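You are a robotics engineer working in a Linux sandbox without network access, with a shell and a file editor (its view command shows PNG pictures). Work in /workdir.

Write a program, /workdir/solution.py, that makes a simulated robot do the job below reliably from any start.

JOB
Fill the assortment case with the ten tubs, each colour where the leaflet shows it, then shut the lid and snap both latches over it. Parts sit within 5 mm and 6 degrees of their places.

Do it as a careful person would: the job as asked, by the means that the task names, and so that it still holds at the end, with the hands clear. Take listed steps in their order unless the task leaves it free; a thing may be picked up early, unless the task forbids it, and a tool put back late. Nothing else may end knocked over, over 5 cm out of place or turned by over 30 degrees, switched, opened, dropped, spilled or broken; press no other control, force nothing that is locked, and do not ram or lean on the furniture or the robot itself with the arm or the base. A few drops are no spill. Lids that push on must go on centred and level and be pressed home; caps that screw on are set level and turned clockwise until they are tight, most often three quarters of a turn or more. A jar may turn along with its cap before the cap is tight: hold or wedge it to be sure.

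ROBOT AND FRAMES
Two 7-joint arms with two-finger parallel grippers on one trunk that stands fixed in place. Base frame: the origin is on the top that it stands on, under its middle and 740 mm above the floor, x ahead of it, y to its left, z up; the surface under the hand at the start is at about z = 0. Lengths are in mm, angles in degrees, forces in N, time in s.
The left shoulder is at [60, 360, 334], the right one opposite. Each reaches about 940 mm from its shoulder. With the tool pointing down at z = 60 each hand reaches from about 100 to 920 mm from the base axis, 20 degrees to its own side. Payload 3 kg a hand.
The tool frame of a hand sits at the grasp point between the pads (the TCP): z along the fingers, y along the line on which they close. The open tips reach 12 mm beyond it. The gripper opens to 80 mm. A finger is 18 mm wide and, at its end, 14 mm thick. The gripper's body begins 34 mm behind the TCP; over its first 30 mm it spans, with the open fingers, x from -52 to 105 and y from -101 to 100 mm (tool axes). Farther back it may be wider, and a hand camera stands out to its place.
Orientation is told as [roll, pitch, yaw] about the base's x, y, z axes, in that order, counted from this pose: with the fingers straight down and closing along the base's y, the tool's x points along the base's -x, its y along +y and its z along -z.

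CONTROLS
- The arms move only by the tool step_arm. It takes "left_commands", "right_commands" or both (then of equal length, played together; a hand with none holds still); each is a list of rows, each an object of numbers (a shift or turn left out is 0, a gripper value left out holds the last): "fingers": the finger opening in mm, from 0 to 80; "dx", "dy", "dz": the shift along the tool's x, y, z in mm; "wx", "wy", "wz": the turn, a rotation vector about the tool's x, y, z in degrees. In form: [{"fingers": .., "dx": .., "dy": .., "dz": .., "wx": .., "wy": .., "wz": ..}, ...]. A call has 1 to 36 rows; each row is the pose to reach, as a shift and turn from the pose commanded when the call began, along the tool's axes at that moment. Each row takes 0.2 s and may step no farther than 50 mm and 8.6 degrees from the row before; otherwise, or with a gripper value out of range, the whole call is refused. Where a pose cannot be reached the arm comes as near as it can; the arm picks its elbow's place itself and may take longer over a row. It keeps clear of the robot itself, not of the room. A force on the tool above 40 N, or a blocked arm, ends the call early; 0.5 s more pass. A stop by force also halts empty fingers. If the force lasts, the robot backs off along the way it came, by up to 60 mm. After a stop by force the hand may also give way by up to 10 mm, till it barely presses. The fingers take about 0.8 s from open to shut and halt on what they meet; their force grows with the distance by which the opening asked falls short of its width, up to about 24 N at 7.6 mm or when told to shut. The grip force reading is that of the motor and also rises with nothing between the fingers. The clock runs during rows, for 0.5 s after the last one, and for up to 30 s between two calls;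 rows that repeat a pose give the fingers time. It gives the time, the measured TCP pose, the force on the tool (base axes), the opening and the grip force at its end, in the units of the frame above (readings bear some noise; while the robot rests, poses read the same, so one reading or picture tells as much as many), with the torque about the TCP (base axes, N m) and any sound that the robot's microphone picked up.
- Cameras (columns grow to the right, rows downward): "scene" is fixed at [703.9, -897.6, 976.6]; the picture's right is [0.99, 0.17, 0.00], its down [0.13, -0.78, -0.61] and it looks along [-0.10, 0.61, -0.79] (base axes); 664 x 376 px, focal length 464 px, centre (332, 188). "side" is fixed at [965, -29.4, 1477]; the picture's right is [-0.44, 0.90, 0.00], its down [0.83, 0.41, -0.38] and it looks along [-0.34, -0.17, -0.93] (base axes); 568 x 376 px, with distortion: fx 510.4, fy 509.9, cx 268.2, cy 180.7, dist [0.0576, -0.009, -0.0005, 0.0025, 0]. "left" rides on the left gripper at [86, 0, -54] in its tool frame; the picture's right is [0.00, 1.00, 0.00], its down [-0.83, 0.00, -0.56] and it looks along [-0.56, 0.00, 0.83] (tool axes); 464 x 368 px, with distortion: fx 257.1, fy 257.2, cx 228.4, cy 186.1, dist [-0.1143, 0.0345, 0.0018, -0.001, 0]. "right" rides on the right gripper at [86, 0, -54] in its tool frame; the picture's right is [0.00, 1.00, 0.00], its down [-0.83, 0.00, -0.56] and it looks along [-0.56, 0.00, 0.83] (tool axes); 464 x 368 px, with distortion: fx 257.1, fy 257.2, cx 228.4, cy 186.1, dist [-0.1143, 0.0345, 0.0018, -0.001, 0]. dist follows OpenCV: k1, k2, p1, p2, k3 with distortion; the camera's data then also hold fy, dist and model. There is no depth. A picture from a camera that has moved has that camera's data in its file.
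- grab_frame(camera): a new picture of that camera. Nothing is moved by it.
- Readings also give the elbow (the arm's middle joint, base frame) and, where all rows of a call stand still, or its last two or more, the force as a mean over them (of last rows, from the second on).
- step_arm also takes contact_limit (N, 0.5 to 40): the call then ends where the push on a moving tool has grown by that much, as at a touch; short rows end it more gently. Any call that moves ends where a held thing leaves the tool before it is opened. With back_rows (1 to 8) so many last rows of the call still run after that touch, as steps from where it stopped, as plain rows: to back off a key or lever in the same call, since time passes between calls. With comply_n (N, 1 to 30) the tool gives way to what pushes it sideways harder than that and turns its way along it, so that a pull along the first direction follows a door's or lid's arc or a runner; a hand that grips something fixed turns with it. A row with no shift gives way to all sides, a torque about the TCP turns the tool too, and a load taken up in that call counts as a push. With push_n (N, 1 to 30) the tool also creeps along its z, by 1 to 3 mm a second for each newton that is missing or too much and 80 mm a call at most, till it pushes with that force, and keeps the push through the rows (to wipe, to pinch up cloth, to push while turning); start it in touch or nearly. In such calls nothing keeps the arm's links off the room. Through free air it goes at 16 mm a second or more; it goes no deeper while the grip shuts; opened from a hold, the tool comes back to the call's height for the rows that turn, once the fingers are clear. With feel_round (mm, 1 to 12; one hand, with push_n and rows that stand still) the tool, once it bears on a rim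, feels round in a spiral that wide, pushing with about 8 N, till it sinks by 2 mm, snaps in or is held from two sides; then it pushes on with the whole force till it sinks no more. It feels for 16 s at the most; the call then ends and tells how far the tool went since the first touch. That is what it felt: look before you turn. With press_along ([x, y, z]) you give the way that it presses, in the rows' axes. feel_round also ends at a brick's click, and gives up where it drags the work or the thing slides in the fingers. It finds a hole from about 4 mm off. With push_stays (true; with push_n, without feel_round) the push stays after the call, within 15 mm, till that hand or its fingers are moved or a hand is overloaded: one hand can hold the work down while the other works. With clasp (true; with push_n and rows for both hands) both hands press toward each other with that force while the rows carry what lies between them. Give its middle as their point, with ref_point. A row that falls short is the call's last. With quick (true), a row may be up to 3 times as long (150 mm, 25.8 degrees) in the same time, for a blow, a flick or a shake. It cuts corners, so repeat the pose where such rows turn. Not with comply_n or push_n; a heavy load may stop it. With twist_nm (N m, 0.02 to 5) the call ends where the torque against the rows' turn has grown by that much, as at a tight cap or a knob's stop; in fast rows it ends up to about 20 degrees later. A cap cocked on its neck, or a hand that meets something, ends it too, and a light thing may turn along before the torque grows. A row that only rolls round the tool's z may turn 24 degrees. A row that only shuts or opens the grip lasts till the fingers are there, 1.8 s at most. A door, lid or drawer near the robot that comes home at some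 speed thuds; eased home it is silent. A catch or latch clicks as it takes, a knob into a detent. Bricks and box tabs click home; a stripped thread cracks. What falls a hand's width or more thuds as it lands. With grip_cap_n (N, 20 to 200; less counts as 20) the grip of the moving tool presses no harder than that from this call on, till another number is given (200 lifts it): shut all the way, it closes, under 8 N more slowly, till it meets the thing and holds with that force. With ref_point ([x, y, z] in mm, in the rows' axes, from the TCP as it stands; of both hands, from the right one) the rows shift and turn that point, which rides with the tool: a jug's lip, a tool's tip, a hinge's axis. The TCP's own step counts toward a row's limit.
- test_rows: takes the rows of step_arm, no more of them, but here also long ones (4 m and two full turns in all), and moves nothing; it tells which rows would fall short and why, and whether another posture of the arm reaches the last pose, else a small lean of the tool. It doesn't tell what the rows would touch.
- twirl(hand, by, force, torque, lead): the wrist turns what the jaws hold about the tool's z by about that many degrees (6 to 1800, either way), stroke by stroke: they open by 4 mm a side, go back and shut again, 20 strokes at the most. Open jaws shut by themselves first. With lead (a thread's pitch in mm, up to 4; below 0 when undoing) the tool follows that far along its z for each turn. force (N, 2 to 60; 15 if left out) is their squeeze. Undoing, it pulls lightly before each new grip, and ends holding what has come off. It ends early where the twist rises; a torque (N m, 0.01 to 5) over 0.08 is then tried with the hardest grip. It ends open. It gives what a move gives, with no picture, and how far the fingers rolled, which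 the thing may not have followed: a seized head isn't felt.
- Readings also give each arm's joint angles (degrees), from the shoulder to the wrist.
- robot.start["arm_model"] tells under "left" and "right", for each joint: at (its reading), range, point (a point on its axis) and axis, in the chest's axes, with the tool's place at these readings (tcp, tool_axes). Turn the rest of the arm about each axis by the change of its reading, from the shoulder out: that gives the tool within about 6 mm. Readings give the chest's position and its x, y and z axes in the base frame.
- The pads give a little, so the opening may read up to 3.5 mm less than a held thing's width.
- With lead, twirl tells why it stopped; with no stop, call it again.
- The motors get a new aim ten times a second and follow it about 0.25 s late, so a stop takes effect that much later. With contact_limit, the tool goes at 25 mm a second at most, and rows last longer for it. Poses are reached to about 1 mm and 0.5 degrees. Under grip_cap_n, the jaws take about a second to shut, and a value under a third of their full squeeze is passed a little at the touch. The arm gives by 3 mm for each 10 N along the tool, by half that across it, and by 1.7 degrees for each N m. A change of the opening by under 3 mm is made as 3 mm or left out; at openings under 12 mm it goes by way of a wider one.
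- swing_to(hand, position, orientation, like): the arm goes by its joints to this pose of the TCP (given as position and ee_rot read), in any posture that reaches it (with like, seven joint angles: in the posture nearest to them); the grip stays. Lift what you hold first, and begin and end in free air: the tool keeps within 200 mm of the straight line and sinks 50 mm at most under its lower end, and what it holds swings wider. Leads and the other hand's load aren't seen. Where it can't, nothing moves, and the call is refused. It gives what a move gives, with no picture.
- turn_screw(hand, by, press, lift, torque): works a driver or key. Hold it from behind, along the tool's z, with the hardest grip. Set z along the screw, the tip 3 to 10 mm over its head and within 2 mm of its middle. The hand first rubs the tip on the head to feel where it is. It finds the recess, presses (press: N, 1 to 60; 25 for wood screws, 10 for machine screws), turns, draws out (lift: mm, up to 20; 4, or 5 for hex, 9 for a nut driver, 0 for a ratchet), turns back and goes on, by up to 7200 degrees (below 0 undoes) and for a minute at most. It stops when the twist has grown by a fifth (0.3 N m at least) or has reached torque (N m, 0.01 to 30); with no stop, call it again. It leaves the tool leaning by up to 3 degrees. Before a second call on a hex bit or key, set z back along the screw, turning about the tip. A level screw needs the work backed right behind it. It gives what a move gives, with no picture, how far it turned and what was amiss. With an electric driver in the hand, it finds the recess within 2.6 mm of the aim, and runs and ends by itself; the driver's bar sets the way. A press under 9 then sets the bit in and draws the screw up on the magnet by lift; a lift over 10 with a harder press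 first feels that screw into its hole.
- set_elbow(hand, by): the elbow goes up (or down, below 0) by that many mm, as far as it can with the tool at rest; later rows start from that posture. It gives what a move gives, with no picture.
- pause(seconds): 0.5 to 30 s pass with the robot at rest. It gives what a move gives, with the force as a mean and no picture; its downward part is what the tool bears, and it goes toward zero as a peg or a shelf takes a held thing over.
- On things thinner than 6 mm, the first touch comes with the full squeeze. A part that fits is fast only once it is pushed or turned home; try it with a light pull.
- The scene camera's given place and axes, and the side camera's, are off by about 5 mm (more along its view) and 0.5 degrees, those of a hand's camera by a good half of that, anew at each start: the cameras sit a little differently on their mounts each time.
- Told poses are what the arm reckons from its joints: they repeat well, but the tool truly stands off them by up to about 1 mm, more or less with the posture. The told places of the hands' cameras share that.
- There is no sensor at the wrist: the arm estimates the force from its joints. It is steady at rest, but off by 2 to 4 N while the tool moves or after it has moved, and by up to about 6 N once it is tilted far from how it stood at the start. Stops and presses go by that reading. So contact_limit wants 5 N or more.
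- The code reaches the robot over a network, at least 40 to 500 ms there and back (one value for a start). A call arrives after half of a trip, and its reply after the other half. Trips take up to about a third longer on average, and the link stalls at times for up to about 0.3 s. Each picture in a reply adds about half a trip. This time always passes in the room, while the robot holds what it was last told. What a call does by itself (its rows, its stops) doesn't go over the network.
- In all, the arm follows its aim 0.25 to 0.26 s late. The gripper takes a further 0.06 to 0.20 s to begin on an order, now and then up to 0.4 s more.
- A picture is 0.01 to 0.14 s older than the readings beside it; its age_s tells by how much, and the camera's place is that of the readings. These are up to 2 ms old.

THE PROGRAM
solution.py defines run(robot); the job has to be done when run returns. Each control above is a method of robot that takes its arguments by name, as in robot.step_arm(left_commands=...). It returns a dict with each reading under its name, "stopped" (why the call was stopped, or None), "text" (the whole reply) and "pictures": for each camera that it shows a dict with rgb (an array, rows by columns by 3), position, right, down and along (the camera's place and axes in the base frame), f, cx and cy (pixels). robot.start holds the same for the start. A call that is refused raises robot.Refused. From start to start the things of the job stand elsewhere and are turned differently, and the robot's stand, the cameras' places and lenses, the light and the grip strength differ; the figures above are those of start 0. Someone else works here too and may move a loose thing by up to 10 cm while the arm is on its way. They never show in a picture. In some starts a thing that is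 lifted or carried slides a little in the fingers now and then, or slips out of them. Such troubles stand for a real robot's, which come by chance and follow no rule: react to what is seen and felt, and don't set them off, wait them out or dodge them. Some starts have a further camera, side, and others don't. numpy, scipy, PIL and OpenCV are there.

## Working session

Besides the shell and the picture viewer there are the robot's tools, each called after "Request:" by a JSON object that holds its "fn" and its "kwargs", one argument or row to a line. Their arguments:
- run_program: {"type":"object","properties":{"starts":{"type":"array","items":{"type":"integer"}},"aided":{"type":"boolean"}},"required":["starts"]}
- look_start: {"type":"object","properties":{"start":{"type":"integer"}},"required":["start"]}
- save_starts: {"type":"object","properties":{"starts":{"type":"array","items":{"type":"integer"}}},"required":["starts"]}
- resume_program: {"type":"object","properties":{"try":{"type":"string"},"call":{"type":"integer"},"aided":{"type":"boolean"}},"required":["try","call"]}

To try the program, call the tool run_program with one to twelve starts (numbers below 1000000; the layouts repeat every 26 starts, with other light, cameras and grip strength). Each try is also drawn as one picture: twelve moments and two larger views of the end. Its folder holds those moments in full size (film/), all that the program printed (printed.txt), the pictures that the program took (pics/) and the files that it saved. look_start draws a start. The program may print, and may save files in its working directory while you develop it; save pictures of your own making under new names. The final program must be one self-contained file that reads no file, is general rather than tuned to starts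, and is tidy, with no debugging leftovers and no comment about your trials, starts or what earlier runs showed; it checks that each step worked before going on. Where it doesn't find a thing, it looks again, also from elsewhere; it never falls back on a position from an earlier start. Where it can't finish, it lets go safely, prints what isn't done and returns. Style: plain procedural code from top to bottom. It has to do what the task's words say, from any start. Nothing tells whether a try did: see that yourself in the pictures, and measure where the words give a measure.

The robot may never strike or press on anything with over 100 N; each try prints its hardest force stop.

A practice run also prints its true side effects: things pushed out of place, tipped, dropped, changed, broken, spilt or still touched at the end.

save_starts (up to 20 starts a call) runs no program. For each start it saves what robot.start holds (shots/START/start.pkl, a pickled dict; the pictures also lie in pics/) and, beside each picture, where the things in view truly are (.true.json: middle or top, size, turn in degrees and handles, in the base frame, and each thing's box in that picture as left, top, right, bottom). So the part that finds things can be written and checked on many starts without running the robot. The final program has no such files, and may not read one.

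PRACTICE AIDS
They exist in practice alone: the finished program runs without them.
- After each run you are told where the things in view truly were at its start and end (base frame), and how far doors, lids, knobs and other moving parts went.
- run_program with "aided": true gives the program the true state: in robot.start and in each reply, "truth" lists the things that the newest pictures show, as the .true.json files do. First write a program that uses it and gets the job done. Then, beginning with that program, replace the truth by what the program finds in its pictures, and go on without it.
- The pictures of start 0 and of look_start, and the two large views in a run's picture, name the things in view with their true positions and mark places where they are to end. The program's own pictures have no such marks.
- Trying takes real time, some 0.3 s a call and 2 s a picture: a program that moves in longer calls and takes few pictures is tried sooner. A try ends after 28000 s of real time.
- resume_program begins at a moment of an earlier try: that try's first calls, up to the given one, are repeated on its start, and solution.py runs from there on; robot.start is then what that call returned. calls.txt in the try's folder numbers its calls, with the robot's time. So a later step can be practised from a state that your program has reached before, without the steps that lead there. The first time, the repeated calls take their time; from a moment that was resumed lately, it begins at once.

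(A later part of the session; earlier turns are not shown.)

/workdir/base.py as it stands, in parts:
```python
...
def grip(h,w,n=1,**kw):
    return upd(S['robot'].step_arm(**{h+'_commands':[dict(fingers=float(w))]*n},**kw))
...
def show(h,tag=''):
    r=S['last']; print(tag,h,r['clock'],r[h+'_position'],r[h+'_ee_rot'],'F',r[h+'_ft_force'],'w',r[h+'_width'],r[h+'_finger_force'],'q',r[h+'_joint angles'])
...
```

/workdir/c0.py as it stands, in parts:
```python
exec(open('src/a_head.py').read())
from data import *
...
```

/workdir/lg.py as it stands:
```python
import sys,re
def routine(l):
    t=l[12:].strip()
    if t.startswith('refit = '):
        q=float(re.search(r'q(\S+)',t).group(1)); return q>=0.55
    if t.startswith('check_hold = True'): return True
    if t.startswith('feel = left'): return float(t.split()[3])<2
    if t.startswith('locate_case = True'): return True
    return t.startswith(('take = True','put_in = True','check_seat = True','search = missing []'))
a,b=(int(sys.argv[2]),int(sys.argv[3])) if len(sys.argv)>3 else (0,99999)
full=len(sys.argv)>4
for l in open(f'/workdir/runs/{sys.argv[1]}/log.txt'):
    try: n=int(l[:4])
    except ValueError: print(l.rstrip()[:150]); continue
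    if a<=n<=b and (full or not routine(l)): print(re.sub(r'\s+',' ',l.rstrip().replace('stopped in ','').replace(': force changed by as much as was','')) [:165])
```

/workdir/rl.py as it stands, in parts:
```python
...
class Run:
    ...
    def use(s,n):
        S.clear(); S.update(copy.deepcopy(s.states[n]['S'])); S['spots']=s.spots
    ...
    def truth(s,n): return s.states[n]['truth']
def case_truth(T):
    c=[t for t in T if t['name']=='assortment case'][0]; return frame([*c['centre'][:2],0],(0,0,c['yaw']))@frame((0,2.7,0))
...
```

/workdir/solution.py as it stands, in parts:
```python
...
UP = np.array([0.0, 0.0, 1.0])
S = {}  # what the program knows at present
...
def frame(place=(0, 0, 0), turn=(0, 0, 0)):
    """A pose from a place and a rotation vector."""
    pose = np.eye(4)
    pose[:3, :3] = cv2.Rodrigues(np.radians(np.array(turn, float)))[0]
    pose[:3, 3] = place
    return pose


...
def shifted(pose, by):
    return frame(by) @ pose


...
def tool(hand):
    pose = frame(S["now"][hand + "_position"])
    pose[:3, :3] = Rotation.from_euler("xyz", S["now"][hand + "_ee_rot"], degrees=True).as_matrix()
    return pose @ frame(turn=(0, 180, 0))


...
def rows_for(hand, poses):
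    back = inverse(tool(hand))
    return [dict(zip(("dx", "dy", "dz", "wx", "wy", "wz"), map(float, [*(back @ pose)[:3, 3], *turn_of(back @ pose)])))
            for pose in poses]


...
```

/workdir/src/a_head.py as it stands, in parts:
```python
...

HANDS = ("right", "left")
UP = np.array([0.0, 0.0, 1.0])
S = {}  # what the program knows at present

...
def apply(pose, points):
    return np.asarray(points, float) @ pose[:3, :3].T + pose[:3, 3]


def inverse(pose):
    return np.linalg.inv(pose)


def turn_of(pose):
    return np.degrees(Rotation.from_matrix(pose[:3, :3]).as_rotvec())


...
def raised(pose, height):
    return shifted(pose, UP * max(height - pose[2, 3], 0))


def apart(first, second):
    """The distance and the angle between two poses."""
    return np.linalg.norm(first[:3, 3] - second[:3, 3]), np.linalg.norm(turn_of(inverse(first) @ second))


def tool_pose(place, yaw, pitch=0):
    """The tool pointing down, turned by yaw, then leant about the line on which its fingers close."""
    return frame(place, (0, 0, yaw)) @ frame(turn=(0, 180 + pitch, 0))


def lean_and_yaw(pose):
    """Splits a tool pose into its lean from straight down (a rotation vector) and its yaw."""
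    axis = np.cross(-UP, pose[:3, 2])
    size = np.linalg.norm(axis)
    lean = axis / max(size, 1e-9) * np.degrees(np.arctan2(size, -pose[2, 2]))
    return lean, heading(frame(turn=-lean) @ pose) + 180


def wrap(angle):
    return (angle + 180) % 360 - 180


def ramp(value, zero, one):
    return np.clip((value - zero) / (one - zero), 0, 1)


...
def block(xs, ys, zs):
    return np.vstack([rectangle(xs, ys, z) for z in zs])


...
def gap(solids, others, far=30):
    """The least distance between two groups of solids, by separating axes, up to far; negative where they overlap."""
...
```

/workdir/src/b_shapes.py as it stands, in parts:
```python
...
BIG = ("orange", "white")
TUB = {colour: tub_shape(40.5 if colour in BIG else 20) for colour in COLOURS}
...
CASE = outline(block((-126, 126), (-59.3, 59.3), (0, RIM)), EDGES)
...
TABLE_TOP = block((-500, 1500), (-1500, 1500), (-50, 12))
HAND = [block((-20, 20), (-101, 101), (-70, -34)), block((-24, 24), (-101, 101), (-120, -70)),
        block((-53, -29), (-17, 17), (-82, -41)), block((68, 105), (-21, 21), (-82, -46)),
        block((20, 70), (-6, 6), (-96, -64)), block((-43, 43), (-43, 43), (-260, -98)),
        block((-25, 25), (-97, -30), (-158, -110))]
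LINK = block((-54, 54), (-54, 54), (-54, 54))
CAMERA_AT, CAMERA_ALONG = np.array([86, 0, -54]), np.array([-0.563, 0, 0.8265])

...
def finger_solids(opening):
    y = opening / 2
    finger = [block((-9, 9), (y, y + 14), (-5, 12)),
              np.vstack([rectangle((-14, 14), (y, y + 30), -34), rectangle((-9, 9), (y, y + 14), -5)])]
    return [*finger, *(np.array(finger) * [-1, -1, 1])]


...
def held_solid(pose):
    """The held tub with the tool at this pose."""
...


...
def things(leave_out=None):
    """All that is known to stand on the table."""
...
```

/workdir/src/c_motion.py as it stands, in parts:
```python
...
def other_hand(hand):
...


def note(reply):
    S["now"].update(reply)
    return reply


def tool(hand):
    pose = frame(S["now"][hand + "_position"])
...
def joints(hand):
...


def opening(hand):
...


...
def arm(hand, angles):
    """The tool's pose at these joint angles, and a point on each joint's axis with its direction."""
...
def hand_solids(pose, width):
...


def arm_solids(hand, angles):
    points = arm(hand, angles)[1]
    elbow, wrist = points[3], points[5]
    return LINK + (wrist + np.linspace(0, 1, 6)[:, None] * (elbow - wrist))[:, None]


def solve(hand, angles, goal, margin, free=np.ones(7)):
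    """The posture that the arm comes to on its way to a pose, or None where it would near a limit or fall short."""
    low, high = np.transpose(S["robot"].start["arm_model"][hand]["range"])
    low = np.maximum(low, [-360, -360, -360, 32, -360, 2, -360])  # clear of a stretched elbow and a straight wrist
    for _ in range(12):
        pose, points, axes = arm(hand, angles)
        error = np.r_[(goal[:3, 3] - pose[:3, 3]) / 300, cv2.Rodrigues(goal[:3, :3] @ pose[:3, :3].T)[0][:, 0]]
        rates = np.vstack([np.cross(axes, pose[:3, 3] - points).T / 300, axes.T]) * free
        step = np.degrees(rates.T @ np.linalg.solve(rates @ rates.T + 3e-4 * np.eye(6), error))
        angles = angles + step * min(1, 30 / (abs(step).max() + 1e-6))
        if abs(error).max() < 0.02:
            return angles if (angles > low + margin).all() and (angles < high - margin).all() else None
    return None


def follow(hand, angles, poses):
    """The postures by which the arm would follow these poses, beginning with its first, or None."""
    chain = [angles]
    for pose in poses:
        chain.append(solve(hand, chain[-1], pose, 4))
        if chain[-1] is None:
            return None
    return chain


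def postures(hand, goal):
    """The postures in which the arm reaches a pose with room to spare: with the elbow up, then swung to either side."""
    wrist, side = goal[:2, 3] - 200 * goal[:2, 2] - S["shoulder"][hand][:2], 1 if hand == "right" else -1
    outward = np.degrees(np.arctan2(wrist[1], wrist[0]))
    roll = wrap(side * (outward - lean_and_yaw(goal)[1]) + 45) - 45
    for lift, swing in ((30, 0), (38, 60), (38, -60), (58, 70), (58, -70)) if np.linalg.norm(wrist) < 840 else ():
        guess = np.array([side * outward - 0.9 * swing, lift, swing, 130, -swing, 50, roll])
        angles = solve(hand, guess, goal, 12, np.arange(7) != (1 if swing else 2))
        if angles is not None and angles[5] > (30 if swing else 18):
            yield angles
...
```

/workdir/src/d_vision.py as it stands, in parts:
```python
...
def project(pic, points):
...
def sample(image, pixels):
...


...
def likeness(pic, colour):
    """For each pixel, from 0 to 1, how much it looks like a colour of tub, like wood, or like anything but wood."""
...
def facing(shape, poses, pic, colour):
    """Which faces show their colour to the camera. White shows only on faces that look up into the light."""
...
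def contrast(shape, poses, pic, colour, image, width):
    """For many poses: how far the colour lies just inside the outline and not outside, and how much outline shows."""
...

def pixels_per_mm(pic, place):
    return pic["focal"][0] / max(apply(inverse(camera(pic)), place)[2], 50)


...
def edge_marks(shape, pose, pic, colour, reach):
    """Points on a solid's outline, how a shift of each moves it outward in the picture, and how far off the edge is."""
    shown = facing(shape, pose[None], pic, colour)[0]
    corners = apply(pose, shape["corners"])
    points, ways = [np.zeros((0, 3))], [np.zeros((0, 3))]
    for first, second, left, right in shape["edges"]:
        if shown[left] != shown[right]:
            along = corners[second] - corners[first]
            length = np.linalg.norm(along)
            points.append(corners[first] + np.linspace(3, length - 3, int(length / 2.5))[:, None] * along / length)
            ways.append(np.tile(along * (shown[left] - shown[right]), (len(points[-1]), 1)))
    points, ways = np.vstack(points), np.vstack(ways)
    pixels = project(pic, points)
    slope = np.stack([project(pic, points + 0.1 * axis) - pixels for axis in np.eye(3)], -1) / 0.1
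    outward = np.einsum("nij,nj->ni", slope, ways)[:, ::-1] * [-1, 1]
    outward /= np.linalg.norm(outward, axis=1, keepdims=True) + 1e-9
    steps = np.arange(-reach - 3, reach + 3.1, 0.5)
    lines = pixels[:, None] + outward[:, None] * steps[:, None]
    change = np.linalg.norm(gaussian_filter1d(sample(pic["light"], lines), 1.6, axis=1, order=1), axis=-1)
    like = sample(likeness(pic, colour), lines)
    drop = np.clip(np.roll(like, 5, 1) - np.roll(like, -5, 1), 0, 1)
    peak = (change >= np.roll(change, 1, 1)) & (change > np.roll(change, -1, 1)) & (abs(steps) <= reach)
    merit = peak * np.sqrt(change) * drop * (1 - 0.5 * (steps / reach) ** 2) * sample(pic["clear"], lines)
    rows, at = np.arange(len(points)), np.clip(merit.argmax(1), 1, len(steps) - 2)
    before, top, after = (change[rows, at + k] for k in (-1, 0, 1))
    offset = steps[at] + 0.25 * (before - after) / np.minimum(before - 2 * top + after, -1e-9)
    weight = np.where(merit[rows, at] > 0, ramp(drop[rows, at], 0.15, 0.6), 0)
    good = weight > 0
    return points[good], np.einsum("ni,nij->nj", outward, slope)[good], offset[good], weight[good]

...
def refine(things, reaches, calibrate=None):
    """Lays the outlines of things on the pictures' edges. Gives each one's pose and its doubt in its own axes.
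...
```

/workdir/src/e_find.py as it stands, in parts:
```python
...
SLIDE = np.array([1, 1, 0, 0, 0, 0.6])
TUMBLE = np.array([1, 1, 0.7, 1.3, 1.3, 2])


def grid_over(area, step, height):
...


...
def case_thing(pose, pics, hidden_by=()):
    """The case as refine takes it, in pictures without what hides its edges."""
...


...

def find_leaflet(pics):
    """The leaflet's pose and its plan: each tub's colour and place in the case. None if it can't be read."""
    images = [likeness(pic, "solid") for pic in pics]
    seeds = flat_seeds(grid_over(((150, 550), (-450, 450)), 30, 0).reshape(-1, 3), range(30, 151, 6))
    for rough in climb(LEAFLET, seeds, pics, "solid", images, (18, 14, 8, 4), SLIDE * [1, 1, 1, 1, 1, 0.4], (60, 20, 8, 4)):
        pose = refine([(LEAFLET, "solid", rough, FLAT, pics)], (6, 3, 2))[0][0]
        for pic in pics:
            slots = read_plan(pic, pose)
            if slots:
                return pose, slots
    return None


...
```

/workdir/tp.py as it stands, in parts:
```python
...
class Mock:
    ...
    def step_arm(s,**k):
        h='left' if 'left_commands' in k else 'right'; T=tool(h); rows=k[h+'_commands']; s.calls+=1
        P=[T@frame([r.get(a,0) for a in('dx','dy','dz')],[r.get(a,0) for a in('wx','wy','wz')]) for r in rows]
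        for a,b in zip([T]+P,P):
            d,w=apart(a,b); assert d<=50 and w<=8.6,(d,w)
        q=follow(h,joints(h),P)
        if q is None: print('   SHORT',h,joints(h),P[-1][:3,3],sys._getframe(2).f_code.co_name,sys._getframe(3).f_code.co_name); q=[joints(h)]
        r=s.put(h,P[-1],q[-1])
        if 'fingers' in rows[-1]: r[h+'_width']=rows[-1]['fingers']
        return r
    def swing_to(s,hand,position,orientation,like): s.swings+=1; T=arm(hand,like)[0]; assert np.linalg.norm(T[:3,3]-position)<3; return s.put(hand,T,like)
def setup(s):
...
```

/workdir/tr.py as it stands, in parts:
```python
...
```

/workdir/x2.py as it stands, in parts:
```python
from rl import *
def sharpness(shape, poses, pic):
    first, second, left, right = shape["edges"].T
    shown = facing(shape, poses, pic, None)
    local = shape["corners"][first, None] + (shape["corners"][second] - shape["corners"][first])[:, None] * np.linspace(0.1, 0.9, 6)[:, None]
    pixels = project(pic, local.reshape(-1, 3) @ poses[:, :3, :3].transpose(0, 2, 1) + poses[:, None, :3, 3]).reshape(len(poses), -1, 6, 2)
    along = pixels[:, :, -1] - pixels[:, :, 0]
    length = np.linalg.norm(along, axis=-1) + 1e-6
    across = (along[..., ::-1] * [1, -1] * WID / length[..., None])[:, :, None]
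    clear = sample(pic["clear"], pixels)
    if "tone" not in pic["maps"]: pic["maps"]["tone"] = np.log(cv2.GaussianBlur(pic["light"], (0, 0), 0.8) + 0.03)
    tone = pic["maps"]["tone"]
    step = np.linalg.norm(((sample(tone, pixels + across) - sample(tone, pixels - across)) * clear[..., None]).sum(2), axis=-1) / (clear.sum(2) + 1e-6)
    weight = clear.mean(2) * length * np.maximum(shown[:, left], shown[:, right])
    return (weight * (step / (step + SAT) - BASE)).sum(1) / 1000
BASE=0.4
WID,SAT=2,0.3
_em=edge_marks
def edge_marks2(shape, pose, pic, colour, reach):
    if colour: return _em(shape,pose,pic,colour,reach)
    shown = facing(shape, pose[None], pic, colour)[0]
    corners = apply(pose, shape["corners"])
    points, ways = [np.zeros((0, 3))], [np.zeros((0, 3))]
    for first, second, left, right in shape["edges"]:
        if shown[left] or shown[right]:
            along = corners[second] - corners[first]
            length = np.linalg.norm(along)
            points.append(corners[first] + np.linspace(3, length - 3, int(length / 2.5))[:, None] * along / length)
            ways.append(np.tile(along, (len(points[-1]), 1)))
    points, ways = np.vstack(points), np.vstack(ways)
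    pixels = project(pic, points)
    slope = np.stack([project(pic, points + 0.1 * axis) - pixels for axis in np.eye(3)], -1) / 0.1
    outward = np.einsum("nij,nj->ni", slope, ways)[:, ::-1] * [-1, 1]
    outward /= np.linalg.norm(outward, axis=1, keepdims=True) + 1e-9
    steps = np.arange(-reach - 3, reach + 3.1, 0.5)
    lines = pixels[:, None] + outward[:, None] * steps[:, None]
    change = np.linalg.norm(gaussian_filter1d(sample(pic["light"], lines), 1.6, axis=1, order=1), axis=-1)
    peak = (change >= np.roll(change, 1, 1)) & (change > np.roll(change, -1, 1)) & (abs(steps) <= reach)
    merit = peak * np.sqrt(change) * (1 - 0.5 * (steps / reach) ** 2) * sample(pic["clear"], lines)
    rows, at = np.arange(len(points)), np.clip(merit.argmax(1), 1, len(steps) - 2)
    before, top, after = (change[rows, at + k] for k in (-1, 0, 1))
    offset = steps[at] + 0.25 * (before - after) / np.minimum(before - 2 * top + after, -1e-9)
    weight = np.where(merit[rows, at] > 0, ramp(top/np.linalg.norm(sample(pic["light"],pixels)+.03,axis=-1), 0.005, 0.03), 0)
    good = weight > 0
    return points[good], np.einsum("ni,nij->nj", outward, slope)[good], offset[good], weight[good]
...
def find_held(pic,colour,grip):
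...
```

```bash
cd /workdir; sed -n 21,80p runs/015_start26/printed.txt | cut -c1-700 | grep -v -E "^(left_|right_|chest|clock)"; cat > /tmp/probe.py <<'E'

def run(robot):
    start = robot.start
    S.update(robot=robot, now=dict(start), heard="")
    here = tool("right")
    r = robot.test_rows(right_commands=rows_for("right", [shifted(here, UP*30), shifted(here, UP*100), shifted(here,(100,100,100))]))
    print({k:v for k,v in r.items() if k not in ("pictures",)})
    r = robot.test_rows(right_commands=rows_for("right", [shifted(here, UP*30), here@frame(turn=(0,0,150)), here@frame(turn=(0,0,300)), shifted(here,(100,100,-400))]))
    print({k:v for k,v in r.items() if k not in ("pictures","text")})
    try:
        r = robot.test_rows(right_commands=rows_for("right", [here@frame(turn=(0,0,-170*(k%2))) for k in range(8)]))
        print({k:v for k,v in r.items() if k not in ("pictures","text")})
    except robot.Refused as e: print("REF",e)
E
cat src/[a-c]_*.py /tmp/probe.py > solution.py
```

```text
{'stopped': None, 'text': "right hand would fall short: row 3 (row 3: the arm would meet the robot's body; short by 89.0 mm and 0.0 degrees; another posture of the arm reaches the last pose)", 'right hand would fall short': "row 3 (row 3: the arm would meet the robot's body; short by 89.0 mm and 0.0 degrees; another posture of the arm reaches the last pose)"}
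right joints allow a turn about the tool's z of: [0.0, -310.0]
dict_keys(['stopped', 'text', 'clock', 'left_position', 'left_ee_rot', 'left_ft_force', 'left_torque', 'left_width', 'left_finger_force', 'left_joint angles', 'left_elbow', 'right_position', 'right_ee_rot', 'right_ft_force', 'right_torque', 'right_width', 'right_finger_force', 'right_joint angles', 'right_elbow', "right joints allow a turn about the tool's z of", 'chest position', 'chest axes', 'pictures'])
right hand would fall short: row 2 (row 2: the arm would meet the other arm; short by 25.0 mm and 0.0 degrees; no clear posture reaches the last pose from here; it does with the tool turned by [8.0, -13.0, 0.0] degrees about the base axes)
```

Request:
{"fn": "run_program", "kwargs": {
  "starts": [0]
}}

```text
start 0: the program ran to its end; ended at 1 s after 3 calls; force stops 0; side effects: none; picture: runs/016_start0/film.png
truly, at the start (base frame, mm): assortment case middle [470.0, -158.0, 26.0], turned 88.0 degrees; red tub middle [606.0, -300.0, 22.0], turned 103.0 degrees; yellow tub middle [551.0, -456.0, 34.0], turned 92.0 degrees; yellow tub middle [566.0, 190.0, 34.0], turned -10.0 degrees; green tub middle [503.0, -336.0, 30.0], turned -6.0 degrees; white tub middle [472.0, 145.0, 34.0], turned 90.0 degrees; orange tub middle [481.0, -551.0, 34.0], turned 87.0 degrees; blue tub middle [569.0, -546.0, 34.0], turned -89.0 degrees; green tub middle [607.0, 19.0, 34.0], turned -27.0 degrees; blue tub middle [488.0, 56.0, 34.0], turned 26.0 degrees; red tub middle [568.0, 100.0, 34.0], turned 90.0 degrees; right case latch middle [548.0, -85.0, 35.0], turned to 65.0 degrees (shut 0.0, open 65.0); case lid middle [386.0, -156.0, 113.0], turned to 108.0 degrees (shut 0.0, open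 108.0); right tub board middle [520.0, 100.0, 6.0], turned 90.0 degrees; left case latch middle [543.0, -235.0, 35.0], turned to 65.0 degrees (shut 0.0, open 65.0); assortment leaflet middle [219.0, 55.0, 133.0], turned 71.0 degrees
truly, at the end (base frame, mm): assortment case middle [470.0, -158.0, 26.0], turned 88.0 degrees; red tub middle [606.0, -300.0, 22.0], turned 103.0 degrees; yellow tub middle [551.0, -456.0, 34.0], turned 92.0 degrees; yellow tub middle [566.0, 190.0, 34.0], turned -10.0 degrees; green tub middle [503.0, -336.0, 30.0], turned -6.0 degrees; white tub middle [472.0, 145.0, 34.0], turned 90.0 degrees; orange tub middle [481.0, -551.0, 34.0], turned 87.0 degrees; blue tub middle [569.0, -546.0, 34.0], turned -89.0 degrees; green tub middle [607.0, 19.0, 34.0], turned -27.0 degrees; blue tub middle [488.0, 56.0, 34.0], turned 26.0 degrees; red tub middle [568.0, 100.0, 34.0], turned 90.0 degrees; right case latch middle [548.0, -85.0, 35.0], turned to 65.0 degrees (shut 0.0, open 65.0); case lid middle [386.0, -156.0, 113.0], turned to 108.0 degrees (shut 0.0, open 108.0); right tub board middle [520.0, 100.0, 6.0], turned 90.0 degrees; left case latch middle [543.0, -235.0, 35.0], turned to 65.0 degrees (shut 0.0, open 65.0); assortment leaflet middle [219.0, 55.0, 133.0], turned 71.0 degrees
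truly, parts that move: right case latch turns from 0 (shut) to 65 (open) degrees: 65 at the start, 65 to 65 on the way, 65 at the end; case lid turns from 0 (shut) to 108 (open) degrees: 108 at the start, 108 to 108 on the way, 108 at the end; left case latch turns from 0 (shut) to 65 (open) degrees: 65 at the start, 65 to 65 on the way, 65 at the end
{'stopped': None, 'text': 'every row is in reach', 'every row is in reach': ''}
{'stopped': None, 'every row is in reach': ''}
{'stopped': None, 'every row is in reach': ''}
```

```bash
cd /workdir; cp -r src src_014; python3 - <<'E'
import re
p='src/b_shapes.py'; s=open(p).read()
s=s.replace("""        block((20, 70), (-6, 6), (-96, -64)), block((-43, 43), (-43, 43), (-260, -98)),
        block((-25, 25), (-97, -30), (-158, -110))]
LINK = block((-54, 54), (-54, 54), (-54, 54))
""","""        block((20, 70), (-6, 6), (-96, -64)), block((-43, 43), (-43, 43), (-290, -98)),
        block((-25, 25), (-97, 97), (-158, -110))]
FOREARM = [block((-55, 55), (-55, 55), (-384, 48)), block((-48, 48), (55, 125), (-200, 42))]
""")
open(p,'w').write(s)
p='src/a_head.py'; s=open(p).read()
s=s.replace('''HANDS = ("right", "left")
''','''HANDS = ("right", "left")
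SIDE = dict(right=1, left=-1)  # the arms mirror each other
''')
open(p,'w').write(s)
p='src/c_motion.py'; s=open(p).read()
head=s[:s.index('def arm_solids')]
new='''def arm_solids(hand, angles):
    """The forearm, which bulges toward the robot's middle."""
    _, points, axes = arm(hand, angles)
    along, inward = SIDE[hand] * axes[4:6]
    pose = frame(points[5])
    pose[:3, :3] = np.transpose([np.cross(inward, along), inward, along])
    return apply(pose, FOREARM)


def bearing(hand, pose):
    """In which direction from its shoulder the arm has to reach for a pose."""
    x, y, _ = apply(pose, (0, 0, -200)) - S["shoulder"][hand]
    return np.degrees(np.arctan2(y, x))


def solve(hand, angles, goal, margin=1, free=True):
    """The posture that the arm comes to on its way to a pose, or None where it would fall short."""
    low, high = np.transpose(S["robot"].start["arm_model"][hand]["range"]) + [[margin], [-margin]]
    for _ in range(16):
        pose, points, axes = arm(hand, angles)
        error = np.r_[(goal[:3, 3] - pose[:3, 3]) / 300, cv2.Rodrigues(goal[:3, :3] @ pose[:3, :3].T)[0][:, 0]]
        if abs(error).max() < 0.005:
            return angles if angles[3] > 35 + margin and angles[5] > 5 else None  # neither elbow nor wrist straight
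        rates = np.vstack([np.cross(axes, pose[:3, 3] - points).T / 300, axes.T]) * free
        for _ in range(2):
            step = np.degrees(rates.T @ np.linalg.solve(rates @ rates.T + 3e-4 * np.eye(6), error))
            rates = rates * ~((angles <= low) & (step < 0) | (angles >= high) & (step > 0))
        angles = np.clip(angles + step * min(1, 30 / (abs(step).max() + 1e-6)), low, high)
    return None


def postures(hand, goal):
    """The clear postures in which the arm reaches a pose with room to spare: elbow up, then swung to either side."""
    outward = SIDE[hand] * bearing(hand, goal)
    roll = wrap(outward - SIDE[hand] * lean_and_yaw(goal)[1] + 45) - 45
    in_range = np.linalg.norm((apply(goal, (0, 0, -200)) - S["shoulder"][hand])[:2]) < 840
    for lift, swing, fixed in ((30, 0, 2), (30, 0, 7), (38, 60, 1), (38, -60, 1), (58, 70, 1), (58, -70, 1)) * in_range:
        angles = solve(hand, np.array([outward - 0.9 * swing, lift, swing, 130, -swing, 50, roll]), goal, 6, np.arange(7) != fixed)
        if angles is not None and angles[5] > (30 if swing else 18) and gap(arm_solids(hand, angles), things()) > 14:
            yield angles


def posture(hand, goal):
    return next(postures(hand, goal), None)


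def glide(start, goal, step=35, degrees=8, full_turns=0):
    """Poses in even steps from start to goal; with a full turn the wrist goes the other way round."""
    (lean, yaw), (last_lean, last_yaw) = lean_and_yaw(start), lean_and_yaw(goal)
    turn, shift = wrap(last_yaw - yaw) + 360 * full_turns, goal[:3, 3] - start[:3, 3]
    count = int(max(np.linalg.norm(shift) / step, np.hypot(np.linalg.norm(last_lean - lean), 1.05 * turn) / degrees)) + 1
    return [frame(start[:3, 3] + shift * part, lean + (last_lean - lean) * part) @ tool_pose((0, 0, 0), yaw + turn * part)
            for part in np.arange(1, count + 1) / count]


def follow(hand, angles, stations):
    """The legs from each of these poses to the next and the postures on the way, or None where the arm can't follow."""
    legs, chain = [], [angles]
    for start, goal in itertools.pairwise(stations):
        turn = wrap(lean_and_yaw(goal)[1] - lean_and_yaw(start)[1])
        roll = chain[-1][6] + 45 + SIDE[hand] * (wrap(bearing(hand, goal) - bearing(hand, start)) - turn)
        legs.append(glide(start, goal, full_turns=SIDE[hand] * round(roll / 360) * (abs(turn) > 20)))
        for pose in legs[-1]:
            chain.append(solve(hand, chain[-1], pose))
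            if chain[-1] is None:
                return None
    return legs, chain


def rows_for(hand, poses):
    back = inverse(tool(hand))
    return [dict(zip(("dx", "dy", "dz", "wx", "wy", "wz"), map(float, [*(back @ pose)[:3, 3], *turn_of(back @ pose)])))
            for pose in poses]


def ask(control, **arguments):
    """Calls one of the robot's controls. Gives the reply, or None if the call was refused."""
    try:
        reply = getattr(S["robot"], control)(**arguments)
    except S["robot"].Refused:
        return None
    S["now"].update(reply)
    S["heard"] += str(reply.get("heard", ""))
    return reply


def in_reach(hand, poses):
    """Whether the robot itself says that it can go through these poses, clear of its body and its other arm."""
    reply = ask("test_rows", **{hand + "_commands": rows_for(hand, poses[::-(len(poses) // 36 + 1)][::-1])})
    return reply is not None and "fall short" not in reply["text"]


def play(hand, poses, widths=None, **options):
    """Moves a hand through poses. True if it got to the last one."""
    for first in range(0, len(poses), 35):
        part = poses[first:first + 35]
        rows = rows_for(hand, part)
        if widths is not None:
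            for row, width in zip(rows, np.broadcast_to(widths, len(poses))[first:]):
                row["fingers"] = float(width)
        reply = ask("step_arm", **{hand + "_commands": rows + rows[-1:]}, **options)
        if reply is None or reply["stopped"] or max(apart(tool(hand), part[-1])) > 6:
            return False
    return True


def move(hand, goal, step=25):
    return play(hand, glide(tool(hand), goal, step))


def feel(hand, goal, limit=8):
    """Moves slowly toward a pose and stops at a touch. Gives the distance that was left."""
    play(hand, glide(tool(hand), goal, 4, 2), contact_limit=limit)
    return apart(tool(hand), goal)[0]


def set_fingers(hand, width):
    ask("step_arm", **{hand + "_commands": [dict(fingers=float(width))] * 2})


def route(hand, goal, width=None, onward=()):
    """The legs of the lowest clear way to a pose (up, across, down) after which the arm can go onward, or None."""
    here, other = tool(hand), other_hand(hand)
    around = [TABLE_TOP, *things(), *hand_solids(tool(other), opening(other)), *arm_solids(other, joints(other))]
    body = HAND + finger_solids(opening(hand)) + finger_solids(opening(hand) if width is None else width)
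    if S["held"] and hand == S["hand"]:
        body.append(held_solid(np.eye(4)))

    def room(start, end):
        return gap([apply(pose, body) for pose in [start] + glide(start, end, 20, 5)], around)

    for height in (0, 150, 190, 230, 270, 320, 380):
        start, end = raised(here, height), raised(goal, height)
        if any(room(low, high) < min(room(low, low) - 1.5, 10) or room(high, high) < 16 for low, high in ((here, start), (goal, end))):
            continue
        legs, chain = follow(hand, joints(hand), [here, start, end, goal, *onward]) or (None, None)
        if not legs or min(room(*step) for step in itertools.pairwise([start] + legs[1])) < 16:
            continue
        arms = [arm_solids(hand, angles) for angles in chain]
        if gap(arms, around) > min(gap(arms[0], around) - 1, 8) and in_reach(hand, [*itertools.chain(*legs)]):
            return legs[:3]
    return None


def go_along(hand, legs, width=None):
    return legs is not None and all(max(apart(tool(hand), leg[-1])) < 1.5 or play(hand, leg, width) for leg in legs)


def swing_over(hand, goal, onward):
    """Brings the arm high over a pose by its joints, in a posture from which it can go down to it and onward."""
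    high, here = raised(goal, 360), tool(hand)
    ways = (follow(hand, angles, [*onward[::-1], goal, high]) for angles in postures(hand, [goal, *onward][-1]))
    turn = Rotation.from_matrix((high @ frame(turn=(0, 180, 0)))[:3, :3]).as_euler("xyz", degrees=True)
    for _, chain in filter(None, ways):
        if gap([arm_solids(hand, angles) for angles in chain], things()) < 8:
            continue
        for place in (high[:3, 3], (max(here[0, 3], 480), here[1, 3], 360), (500, -300 * SIDE[hand], 380)):
            if go_along(hand, route(hand, tool_pose(place, lean_and_yaw(tool(hand))[1]))) and ask(
                    "swing_to", hand=hand, position=high[:3, 3].tolist(), orientation=turn.tolist(), like=chain[-1].tolist()):
                return True
    return False


def travel(hand, goal, width=None, onward=()):
    """Takes a hand to a pose through free air. True if it got there."""
    legs = route(hand, goal, width, onward)
    if legs is None and swing_over(hand, goal, onward):
        legs = route(hand, goal, width, onward)
    return go_along(hand, legs, width)


def park(hand):
    goal = tool_pose((430, 630, 350), 0) if hand == "left" else tool_pose((430, -700, 350), 0)
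    return apart(tool(hand), goal)[0] < 10 or travel(hand, goal)


def take_turn(hand):
    park(other_hand(hand))
    S["hand"] = hand
'''
head=head.replace('''def note(reply):
    S["now"].update(reply)
    return reply


''','')
open(p,'w').write(head+new)
E
python3 - <<'E'
import sys; sys.path.insert(0,'/workdir')
import os; os.chdir('/workdir')
s=open('tp.py').read()
s=s.replace("""        q=follow(h,joints(h),P)
        if q is None:""","""        q=[joints(h)]
        for p in P:
            q.append(solve(h,q[-1],p,0))
            if q[-1] is None: q=None; break
        if q is None:""")
s=s.replace("    def swing_to","    def test_rows(s,**k): s.tests=getattr(s,'tests',0)+1; return dict(text='ok')\n    def swing_to")
open('tp.py','w').write(s)
E
cd /workdir; ls v/w*.pkl | tr '\n' ' '; cat tq.py; time python3 tp.py [0,2,3,7,8]
```

```text
v/w0.pkl v/w11.pkl v/w12.pkl v/w14.pkl v/w15.pkl v/w17.pkl v/w19.pkl v/w2.pkl v/w3.pkl v/w4.pkl v/w6.pkl v/w7.pkl v/w8.pkl v/w9.pkl import tp
from tp import *
for s in eval(sys.argv[1]):
    setup(s); S['tubs']=[]; t0=time.time()
    for x in S['slots']: x['filled']=True
    plan=plan_lid(); line=f"{s} yaw{heading(S['case']):.0f} lid "
    if plan:
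        h,P,W=plan; take_turn(h); ok=travel(h,shifted(P[0],50*UP),W[0],P); line+=f"{h[0]} roll{np.linalg.norm(lean_and_yaw(P[0])[0]):.0f} {ok}"
        if ok: move(h,P[0]); play(h,P,W); move(h,shifted(tool(h),100*UP))
    S['lid']=0
    for x in LATCH_X:
        take_turn('right'); travel('right',view_pose(apply(S['case'],(0,-20,330)),0,0,20)); c0=S['robot'].calls
        plans=plan_latch(x); r=next((p for p in plans[:5] if take_places(*p)),None); line+=f" | {len(plans)}"
        if r:
            h=r[0]; o=other_hand(h); d=lambda k:'%.0f/%.0f'%(np.linalg.norm(lean_and_yaw(tool(k))[0]),wrap(lean_and_yaw(tool(k))[1]-heading(S['case'])))
            play(h,r[1]); g=gap([*hand_solids(tool(h),0),*arm_solids(h,joints(h))],[*hand_solids(tool(o),0),*arm_solids(o,joints(o))])
            line+=f" push {h[0]} {d(h)} back {d(o)} gap{g:.0f} calls{S['robot'].calls-c0}"
            for k,sg in((h,-1),(o,1)): move(k,shifted(tool(k),sg*44*S['case'][:3,1]+80*UP))
        else: line+=' FAIL'
    print(line,[park(h) for h in ('right','left','right')],'sw',S['robot'].swings,'t%.0f'%(time.time()-t0))
0Traceback (most recent call last):
  File "/workdir/tp.py", line 62, in <module>
    print(s); setup(s); fill()
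                        ~~~~^^
  File "/workdir/tp.py", line 41, in fill
    plan=plan_move(tub,slot) or tub['moves']<2 and plan_move(tub,None)
         ~~~~~~~~~^^^^^^^^^^
  File "src/f_plan.py", line 142, in plan_move
    total = cost + tight + 2 * (hand != S["hand"]) + reach_cost(hand, pose)
                                                     ~~~~~~~~~~^^^^^^^^^^^^
  File "src/f_plan.py", line 20, in reach_cost
    angles = posture(hand, pose)
  File "src/c_motion.py", line 89, in posture
    return next(postures(hand, goal), None)
  File "src/c_motion.py", line 82, in postures
    for lift, swing, fixed in ((30, 0, 2), (30, 0, 7), (38, 60, 1), (38, -60, 1), (58, 70, 1), (58, -70, 1)) * in_range:
                              ~~~~~~~~~~~~~~~~~~~~~~~~~~~~~~~~~~~~~~~~~~~~~~~~~~~~~~~~~~~~~~~~~~~~~~~~~~~~~~~^~~~~~~~~~
TypeError: can't multiply sequence by non-int of type 'numpy.bool'

real	0m0.428s
user	0m0.550s
sys	0m0.048s
```

```bash
cd /workdir; sed -i 's/(58, -70, 1)) \* in_range:/(58, -70, 1)) if in_range else ():/' src/c_motion.py; python3 lg.py 014_start34 56 110 full | cut -c1-150 | head -40; cat > a_.py <<'E'
from rl import *
for r in sorted(glob.glob('runs/014_start*')):
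    R=Run(r[5:]); out=[]
    last=None
    for n in R.states:
        st=R.states[n]
        if last and last['S']['held'] and not st['S']['held'] and st['truth'] and last['S']['held']['colour'] in BIG:
            c=last['S']['held']['colour']; T=st['truth']
            try: C=case_truth(T)
            except IndexError: C=st['S']['case']
            t=[t for t in T if t['name']==c+' tub']
            if t: out.append(f"{c}{apply(inverse(C),t[0]['centre'])} t{t[0]['tilt']:.0f}")
        last=st
    print(r[-2:],*out)
E
python3 a_.py
```

```text
 56 135s put_in = True
 57 135s refit = q0.69 moved[ 4. -1.1 5.3][ 2.8 -3. -1.7] orange [ 581.4 -258.1 33.3] tilt4 err[-1.6 4.9 5.3] tilt0
 57 135s check_seat = True
 57 135s move_tub white [456.8 130.9 33.3] tilt0 err[ 0.8 0.9 -0.7] tilt0 right cost8 w55 at[ 0. 0. 17.] -> [ 82. -28.]
 59 140s refit = q1.00 moved[-0.2 -1. 1.1][-0.3 0. -0.1] white [456.2 131.8 34.4] tilt0 err[0.2 1.8 0.4] tilt0
 61 145s feel = left 0.4 F[-1.6 1.8 0.4]
 63 150s take = True w54.1
 66 157s locate_case = True q0.90 case [ 519.2 -203.4] 157.4 err[-0.7 -1.5] 0.4
 66 157s refit = q0.67 moved[ 0.9 -0.2 0.1][-0.2 0. 0.1] white [ 506.6 -236.4 234.1] tilt20 err[0.6 0.6 0.1] tilt20
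 66 157s check_hold = True w54.1 est[ 0.9 0.2 16.9] true[ 0.2 -0.1 16.6]
 69 167s refit = q0.76 moved[-0.7 -0.2 -0.1][ 0.1 -0.1 -0.1] white [ 453.1 -144.9 86.3] tilt5 err[-0.9 1.1 0.3] tilt5
 69 167s check_hold = True w54.1 est[ 0.2 0.4 17. ] true[ 1.4 1.1 17.3]
 71 172s feel = left 0.3 F[-0.9 -0.1 -1.2] low26
 73 176s put_in = True
 74 176s refit = q0.96 moved[1.9 5.4 1.2][ 4.5 0.4 -0. ] white [ 450.4 -150.3 29.2] tilt5 err[-0.6 0.7 -0.8] tilt5
 78 186s refit = q0.99 moved[1.3 5.6 2. ][ 5.2 0.3 -0. ] white [ 450.8 -150.7 30. ] tilt5 err[-0.2 0.3 0. ] tilt5
 78 186s press_home
 80 192s STOP row 8 (right hand): force changed by as much as
 80 195s feel = left 7.2 F[-0.8 1.3 1.8]
 85 203s swing right [ 27.5 -12.5 -0.2 132.3 7.1 73.6 24.6] -> [ 26. -12.5 1.3 132.3 7.2 73.6 24.4]
 89 216s refit = q1.00 moved[-0.2 1.2 -0.6][-0. 0.3 0. ] white [ 454. -147.2 27.4] tilt0 err[ 1. 0.8 -0.6] tilt0
 89 216s check_seat = True
 89 216s move_tub red [567.2 50.9 33.1] tilt1 err[ 1.2 1.9 -0.9] tilt0 right cost4 w40 at[ 0. -10. 17.] -> [-102.5 -28. ]
 91 221s refit = q0.97 moved[ 0.4 -1.1 0.5][-0.6 -0.1 0.5] red [566. 50.7 33.6] tilt0 err[ 0. 1.7 -0.4] tilt0
 93 227s feel = left 0.5 F[0. 3.2 0.4]
 95 231s take = True w39.7
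 97 235s locate_case = True q0.88 case [ 518.7 -203.5] 157.4 err[-0.3 -1.2] 0.4
 97 235s refit = q1.00 moved[0.5 0.3 0.9][-0.4 0.1 -0. ] red [ 545.4 -140.5 237.9] tilt20 err[-0.6 0.5 0.9] tilt20
 97 235s check_hold = True w39.7 est[10.3 0.5 16.1] true[10.2 -0.2 17. ]
 100 239s refit = q1.00 moved[ 0.1 -0.4 -0.2][-0.2 -0.3 0.3] red [ 624.5 -217.3 84.2] tilt0 err[-0.5 1.7 0.2] tilt0
 100 239s check_hold = True w39.7 est[ 9.9 0.6 16.2] true[11.3 -0.5 16.5]
 102 241s STOP row 12 (right hand): force changed by as much as
 102 245s feel = left 17.9 F[0.9 2.2 0.9] low26
 104 249s put_in = True
 105 249s refit = q0.84 moved[-0. -0. -0.4][-3.5 0.1 0.4] red [ 624.1 -217.1 27.6] tilt3 err[ 0.1 1.9 -0.4] tilt0
 105 249s check_seat = True
 105 249s move_tub red [ 472.2 -409.2 33.6] tilt1 err[ 1.2 0.8 -0.4] tilt0 right cost10 w40 at[ 0. 0. 17.] -> [102.5 28. ]
 109 261s refit = q0.99 moved[ 1.1 -0.7 -0.6][-0.6 -3.6 0.2] red [ 471.9 -408. 33. ] tilt3 err[ 0.9 2. -1. ] tilt0
26 orange[-82.1  27.5  28. ] t0 white[ 81.9 -26.9  28. ] t0
28 orange[-82.6  28.6  28. ] t0 white[ 82.2 -27.   28. ] t0
29 orange[-80.9  28.7  28. ] t0 white[ 82.  -27.1  28. ] t0
30 orange[-81.9  27.5  28. ] t0 white[ 81.7 -26.8  28. ] t0
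31 orange[-82.2  28.1  28. ] t0 white[ 80.9 -27.3  28. ] t0
32 orange[ -36.  -144.7   39. ] t87 orange[-82.   29.3  28. ] t0 white[ 81.  -27.7  28. ] t0
33 orange[-82.4  28.6  28. ] t0 white[ 81.  -28.1  28. ] t0
34 orange[-82.7  28.4  28. ] t0 white[ 82.5 -23.1  30. ] t5
```

```bash
cd /workdir; cat > a_.py <<'E'
from rl import *
import json
out=[]
for r in sorted(glob.glob('runs/014_start*')):
    R=Run(r[5:]); rng=np.random.default_rng(0); row=[]
    for n in R.states:
        st=R.states[n]
        if not st['S']['held'] or n>330: continue
        R.use(n); p=R.pic(n)
        L=apply(inverse(S['case']),p['tool'][:3,3])
        if L[2]>130 or abs(L[1])>60 or abs(L[0])>130: continue
        def q(pose):
            shape,colour,pose,spread,clear=case_thing(pose,[p],[held_solid(p['tool'])])
            pic=clear[0]; total,seen,whole=contrast(CASE,pose[None],pic,'solid',likeness(pic,'solid'),8)
            pts=apply(pose,grid_over(((-115,116),(-50,51)),10,30).reshape(-1,3)); px=project(pic,pts); w=sample(pic['clear'],px)
            inside=(w*sample(likeness(pic,'solid'),px)).sum()/(w.sum()+1e-6)
            return total[0]/(seen[0]+1e-6),seen[0],inside
        a=rng.uniform(0,6.28); d=rng.uniform(25,100)
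        out.append((*q(S['case']),*q(shifted(S['case'],(d*np.cos(a),d*np.sin(a),0)))))
out=np.array(out); np.set_printoptions(precision=2)
print(len(out)); print(np.percentile(out,[0,5,10,25,50,75,90,100],axis=0))
E
python3 a_.py
```

```text
78
[[  0.     0.     0.81  -0.31   0.     0.  ]
 [  0.     0.     0.85  -0.11   0.     0.33]
 [  0.35 109.31   0.87  -0.06  82.56   0.48]
 [  0.67 164.49   0.91   0.   199.99   0.71]
 [  0.95 258.85   0.97   0.   309.01   0.84]
 [  1.   402.83   1.     0.06 432.89   0.94]
 [  1.   503.32   1.     0.27 487.18   1.  ]
 [  1.   541.17   1.     1.   548.77   1.  ]]
```

```bash
cd /workdir; python3 - <<'E'
p='src/d_vision.py'; s=open(p).read()
s=s.replace('''def pixels_per_mm(pic, place):''','''def sharpness(shape, poses, pic):
    """For many poses: how far the picture has edges, of whatever colours, where the solid's edges would show."""
    first, second, left, right = shape["edges"].T
    shown, corners = facing(shape, poses, pic, None), shape["corners"]
    points = corners[first, None] + (corners[second] - corners[first])[:, None] * np.linspace(0.1, 0.9, 6)[:, None]
    pixels = project(pic, points.reshape(-1, 3) @ poses[:, :3, :3].transpose(0, 2, 1) + poses[:, None, :3, 3])
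    pixels = pixels.reshape(len(poses), *points.shape[:2], 2)
    along = pixels[:, :, -1] - pixels[:, :, 0]
    length = np.linalg.norm(along, axis=-1) + 1e-6
    across = (along[..., ::-1] * [2, -2] / length[..., None])[:, :, None]
    clear, tone = sample(pic["clear"], pixels), np.log(cv2.GaussianBlur(pic["light"], (0, 0), 0.8) + 0.03)
    steps = (sample(tone, pixels + across) - sample(tone, pixels - across)) * clear[..., None]
    step = np.linalg.norm(steps.sum(2), axis=-1) / (clear.sum(2) + 1e-6)
    return (clear.mean(2) * length * np.maximum(shown[:, left], shown[:, right]) * (step / (step + 0.3) - 0.4)).sum(1)


def pixels_per_mm(pic, place):''')
s=s.replace('''    """Points on a solid's outline, how a shift of each moves it outward in the picture, and how far off the edge is."""''','''    """Points on a solid's outline, how a shift of each moves it outward in the picture, and how far off the edge is.

    Without a colour, all edges that face the camera count, and any sharp change in the picture.
    """''')
s=s.replace('''        if shown[left] != shown[right]:
            along''','''        if shown[left] != shown[right] or shown[left] and not colour:
            along''')
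s=s.replace('along * (shown[left] - shown[right]), (len','along if shown[left] else -along, (len')
s=s.replace('''    like = sample(likeness(pic, colour), lines)
    drop = np.clip(np.roll(like, 5, 1) - np.roll(like, -5, 1), 0, 1)
''','''    if colour:
        like = sample(likeness(pic, colour), lines)
        drop = ramp(np.roll(like, 5, 1) - np.roll(like, -5, 1), 0, 1)
    else:
        drop = ramp(change / np.linalg.norm(sample(pic["light"], pixels) + 0.03, axis=-1)[:, None], 0, 0.04)
''')
open(p,'w').write(s)
p='src/e_find.py'; s=open(p).read()
s=s.replace('''TUMBLE = np.array([1, 1, 0.7, 1.3, 1.3, 2])
''','''TUMBLE = np.array([1, 1, 0.7, 1.3, 1.3, 2])
SLIPS = 1.5 * np.array(list(itertools.product(range(-8, 9), range(-6, 9), range(-16, 17, 2))))  # along x and z, about y
''')
s=s.replace('''def find_leaflet(pics):''','''def find_held(pic, colour, grip):
    """The pose of the held tub, which may have slid or turned between the pads, and how clearly the picture shows it."""
    shape, across, expected = TUB[colour], abs(grip[:3, 1]), pic["tool"] @ inverse(grip)

    def merit(poses):
        total, seen, _ = contrast(shape, poses, pic, colour, likeness(pic, colour), 4)
        return sharpness(shape, poses, pic) + 0.3 * (total - 0.3 * seen)

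    poses = pic["tool"] @ np.array([frame((x, 0, z), (0, turn, 0)) for x, z, turn in SLIPS]) @ inverse(grip)
    likely = poses[np.argsort(np.linalg.norm(SLIPS * [1, 1, 0.5], axis=1) - merit(poses))[:3]]
    spread = np.r_[1.5 - 0.7 * across, 0.7 + 1.3 * across]
    fits = np.array([refine([(shape, None, pose, spread, [pic])], (4, 2, 2))[0][0] for pose in (expected, *likely)])
    merits = merit(fits) + [20, 0, 0, 0]
    return fits[merits.argmax()], merits.max()


def find_leaflet(pics):''')
open(p,'w').write(s)
E
cat > x3.py <<'E'
from rl import *
rng=np.random.default_rng(0); out=[]; bad=[]
for r in sorted(glob.glob(sys.argv[1])):
    R=Run(r[5:]); 
    for n in R.states:
        if not R.states[n]['S']['held'] or n>300: continue
        R.use(n); p=R.pic(n); h=S['held']; c=h['colour']
        t=[t for t in R.truth(n) if t['name']==c+' tub']
        if not t: continue
        t=min(t,key=lambda t:np.linalg.norm(p['tool'][:3,3]-t['centre']))
        t0=time.time(); pose,q=find_held(p,c,h['grip']); dt=time.time()-t0
        d=frame((rng.uniform(-7,7),0,rng.uniform(-7,7)),(0,rng.uniform(-15,15),0))
        pose2,q2=find_held(p,c,h['grip']@d)
        pose3,q3=find_held(p,c,h['grip']@frame((0,0,0),(0,rng.choice([-45,45]),0)))
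        err=lambda T:(*(inverse(p['tool'])[:3,:3]@(T[:3,3]-t['centre'])),np.degrees(np.arccos(min(T[2,2],1)))-t['tilt'])
        out.append((*err(pose),*err(pose2),q,q3))
        if max(abs(np.array(err(pose))))>3.5 or max(abs(np.array(err(pose2))))>4: print(r[-2:],n,c,f'q{q:.0f} {q2:.0f}',np.array(err(pose)),np.array(err(pose2)))
out=np.array(out); print(len(out),dt,'\n',out.mean(0),'\n',out.std(0),'\n',np.percentile(out[:,-2:],[0,2,5,25,50,75,95],axis=0).T)
E
python3 x3.py 'runs/014_start*'
```

```text
28 68 white q355 334 [1.8 0.2 0.5 5.9] [-2.1  0.   2.3  0. ]
33 133 red q290 287 [-0.8 -0.2  5.2  1.3] [-0.7 -0.2  5.3  1.5]
33 266 green q275 242 [-1.5  0.5 -4.5 -9.7] [ -2.2   0.5  -3.5 -11. ]
33 272 green q329 328 [-0.6  0.3 -4.1 -1.6] [-0.6  0.3 -4.1 -1.6]
168 0.12706828117370605 
 [ -0.6   0.3   0.1  -0.2  -0.6   0.3   0.1  -0.1 351.2 170. ] 
 [ 0.9  0.6  1.6  1.2  0.9  0.6  1.6  1.2 78.5 40.8] 
 [[233.7 253.2 275.3 302.9 326.6 358.  534.8]
 [ 57.3 103.  111.1 140.8 167.5 190.3 251.7]]
```

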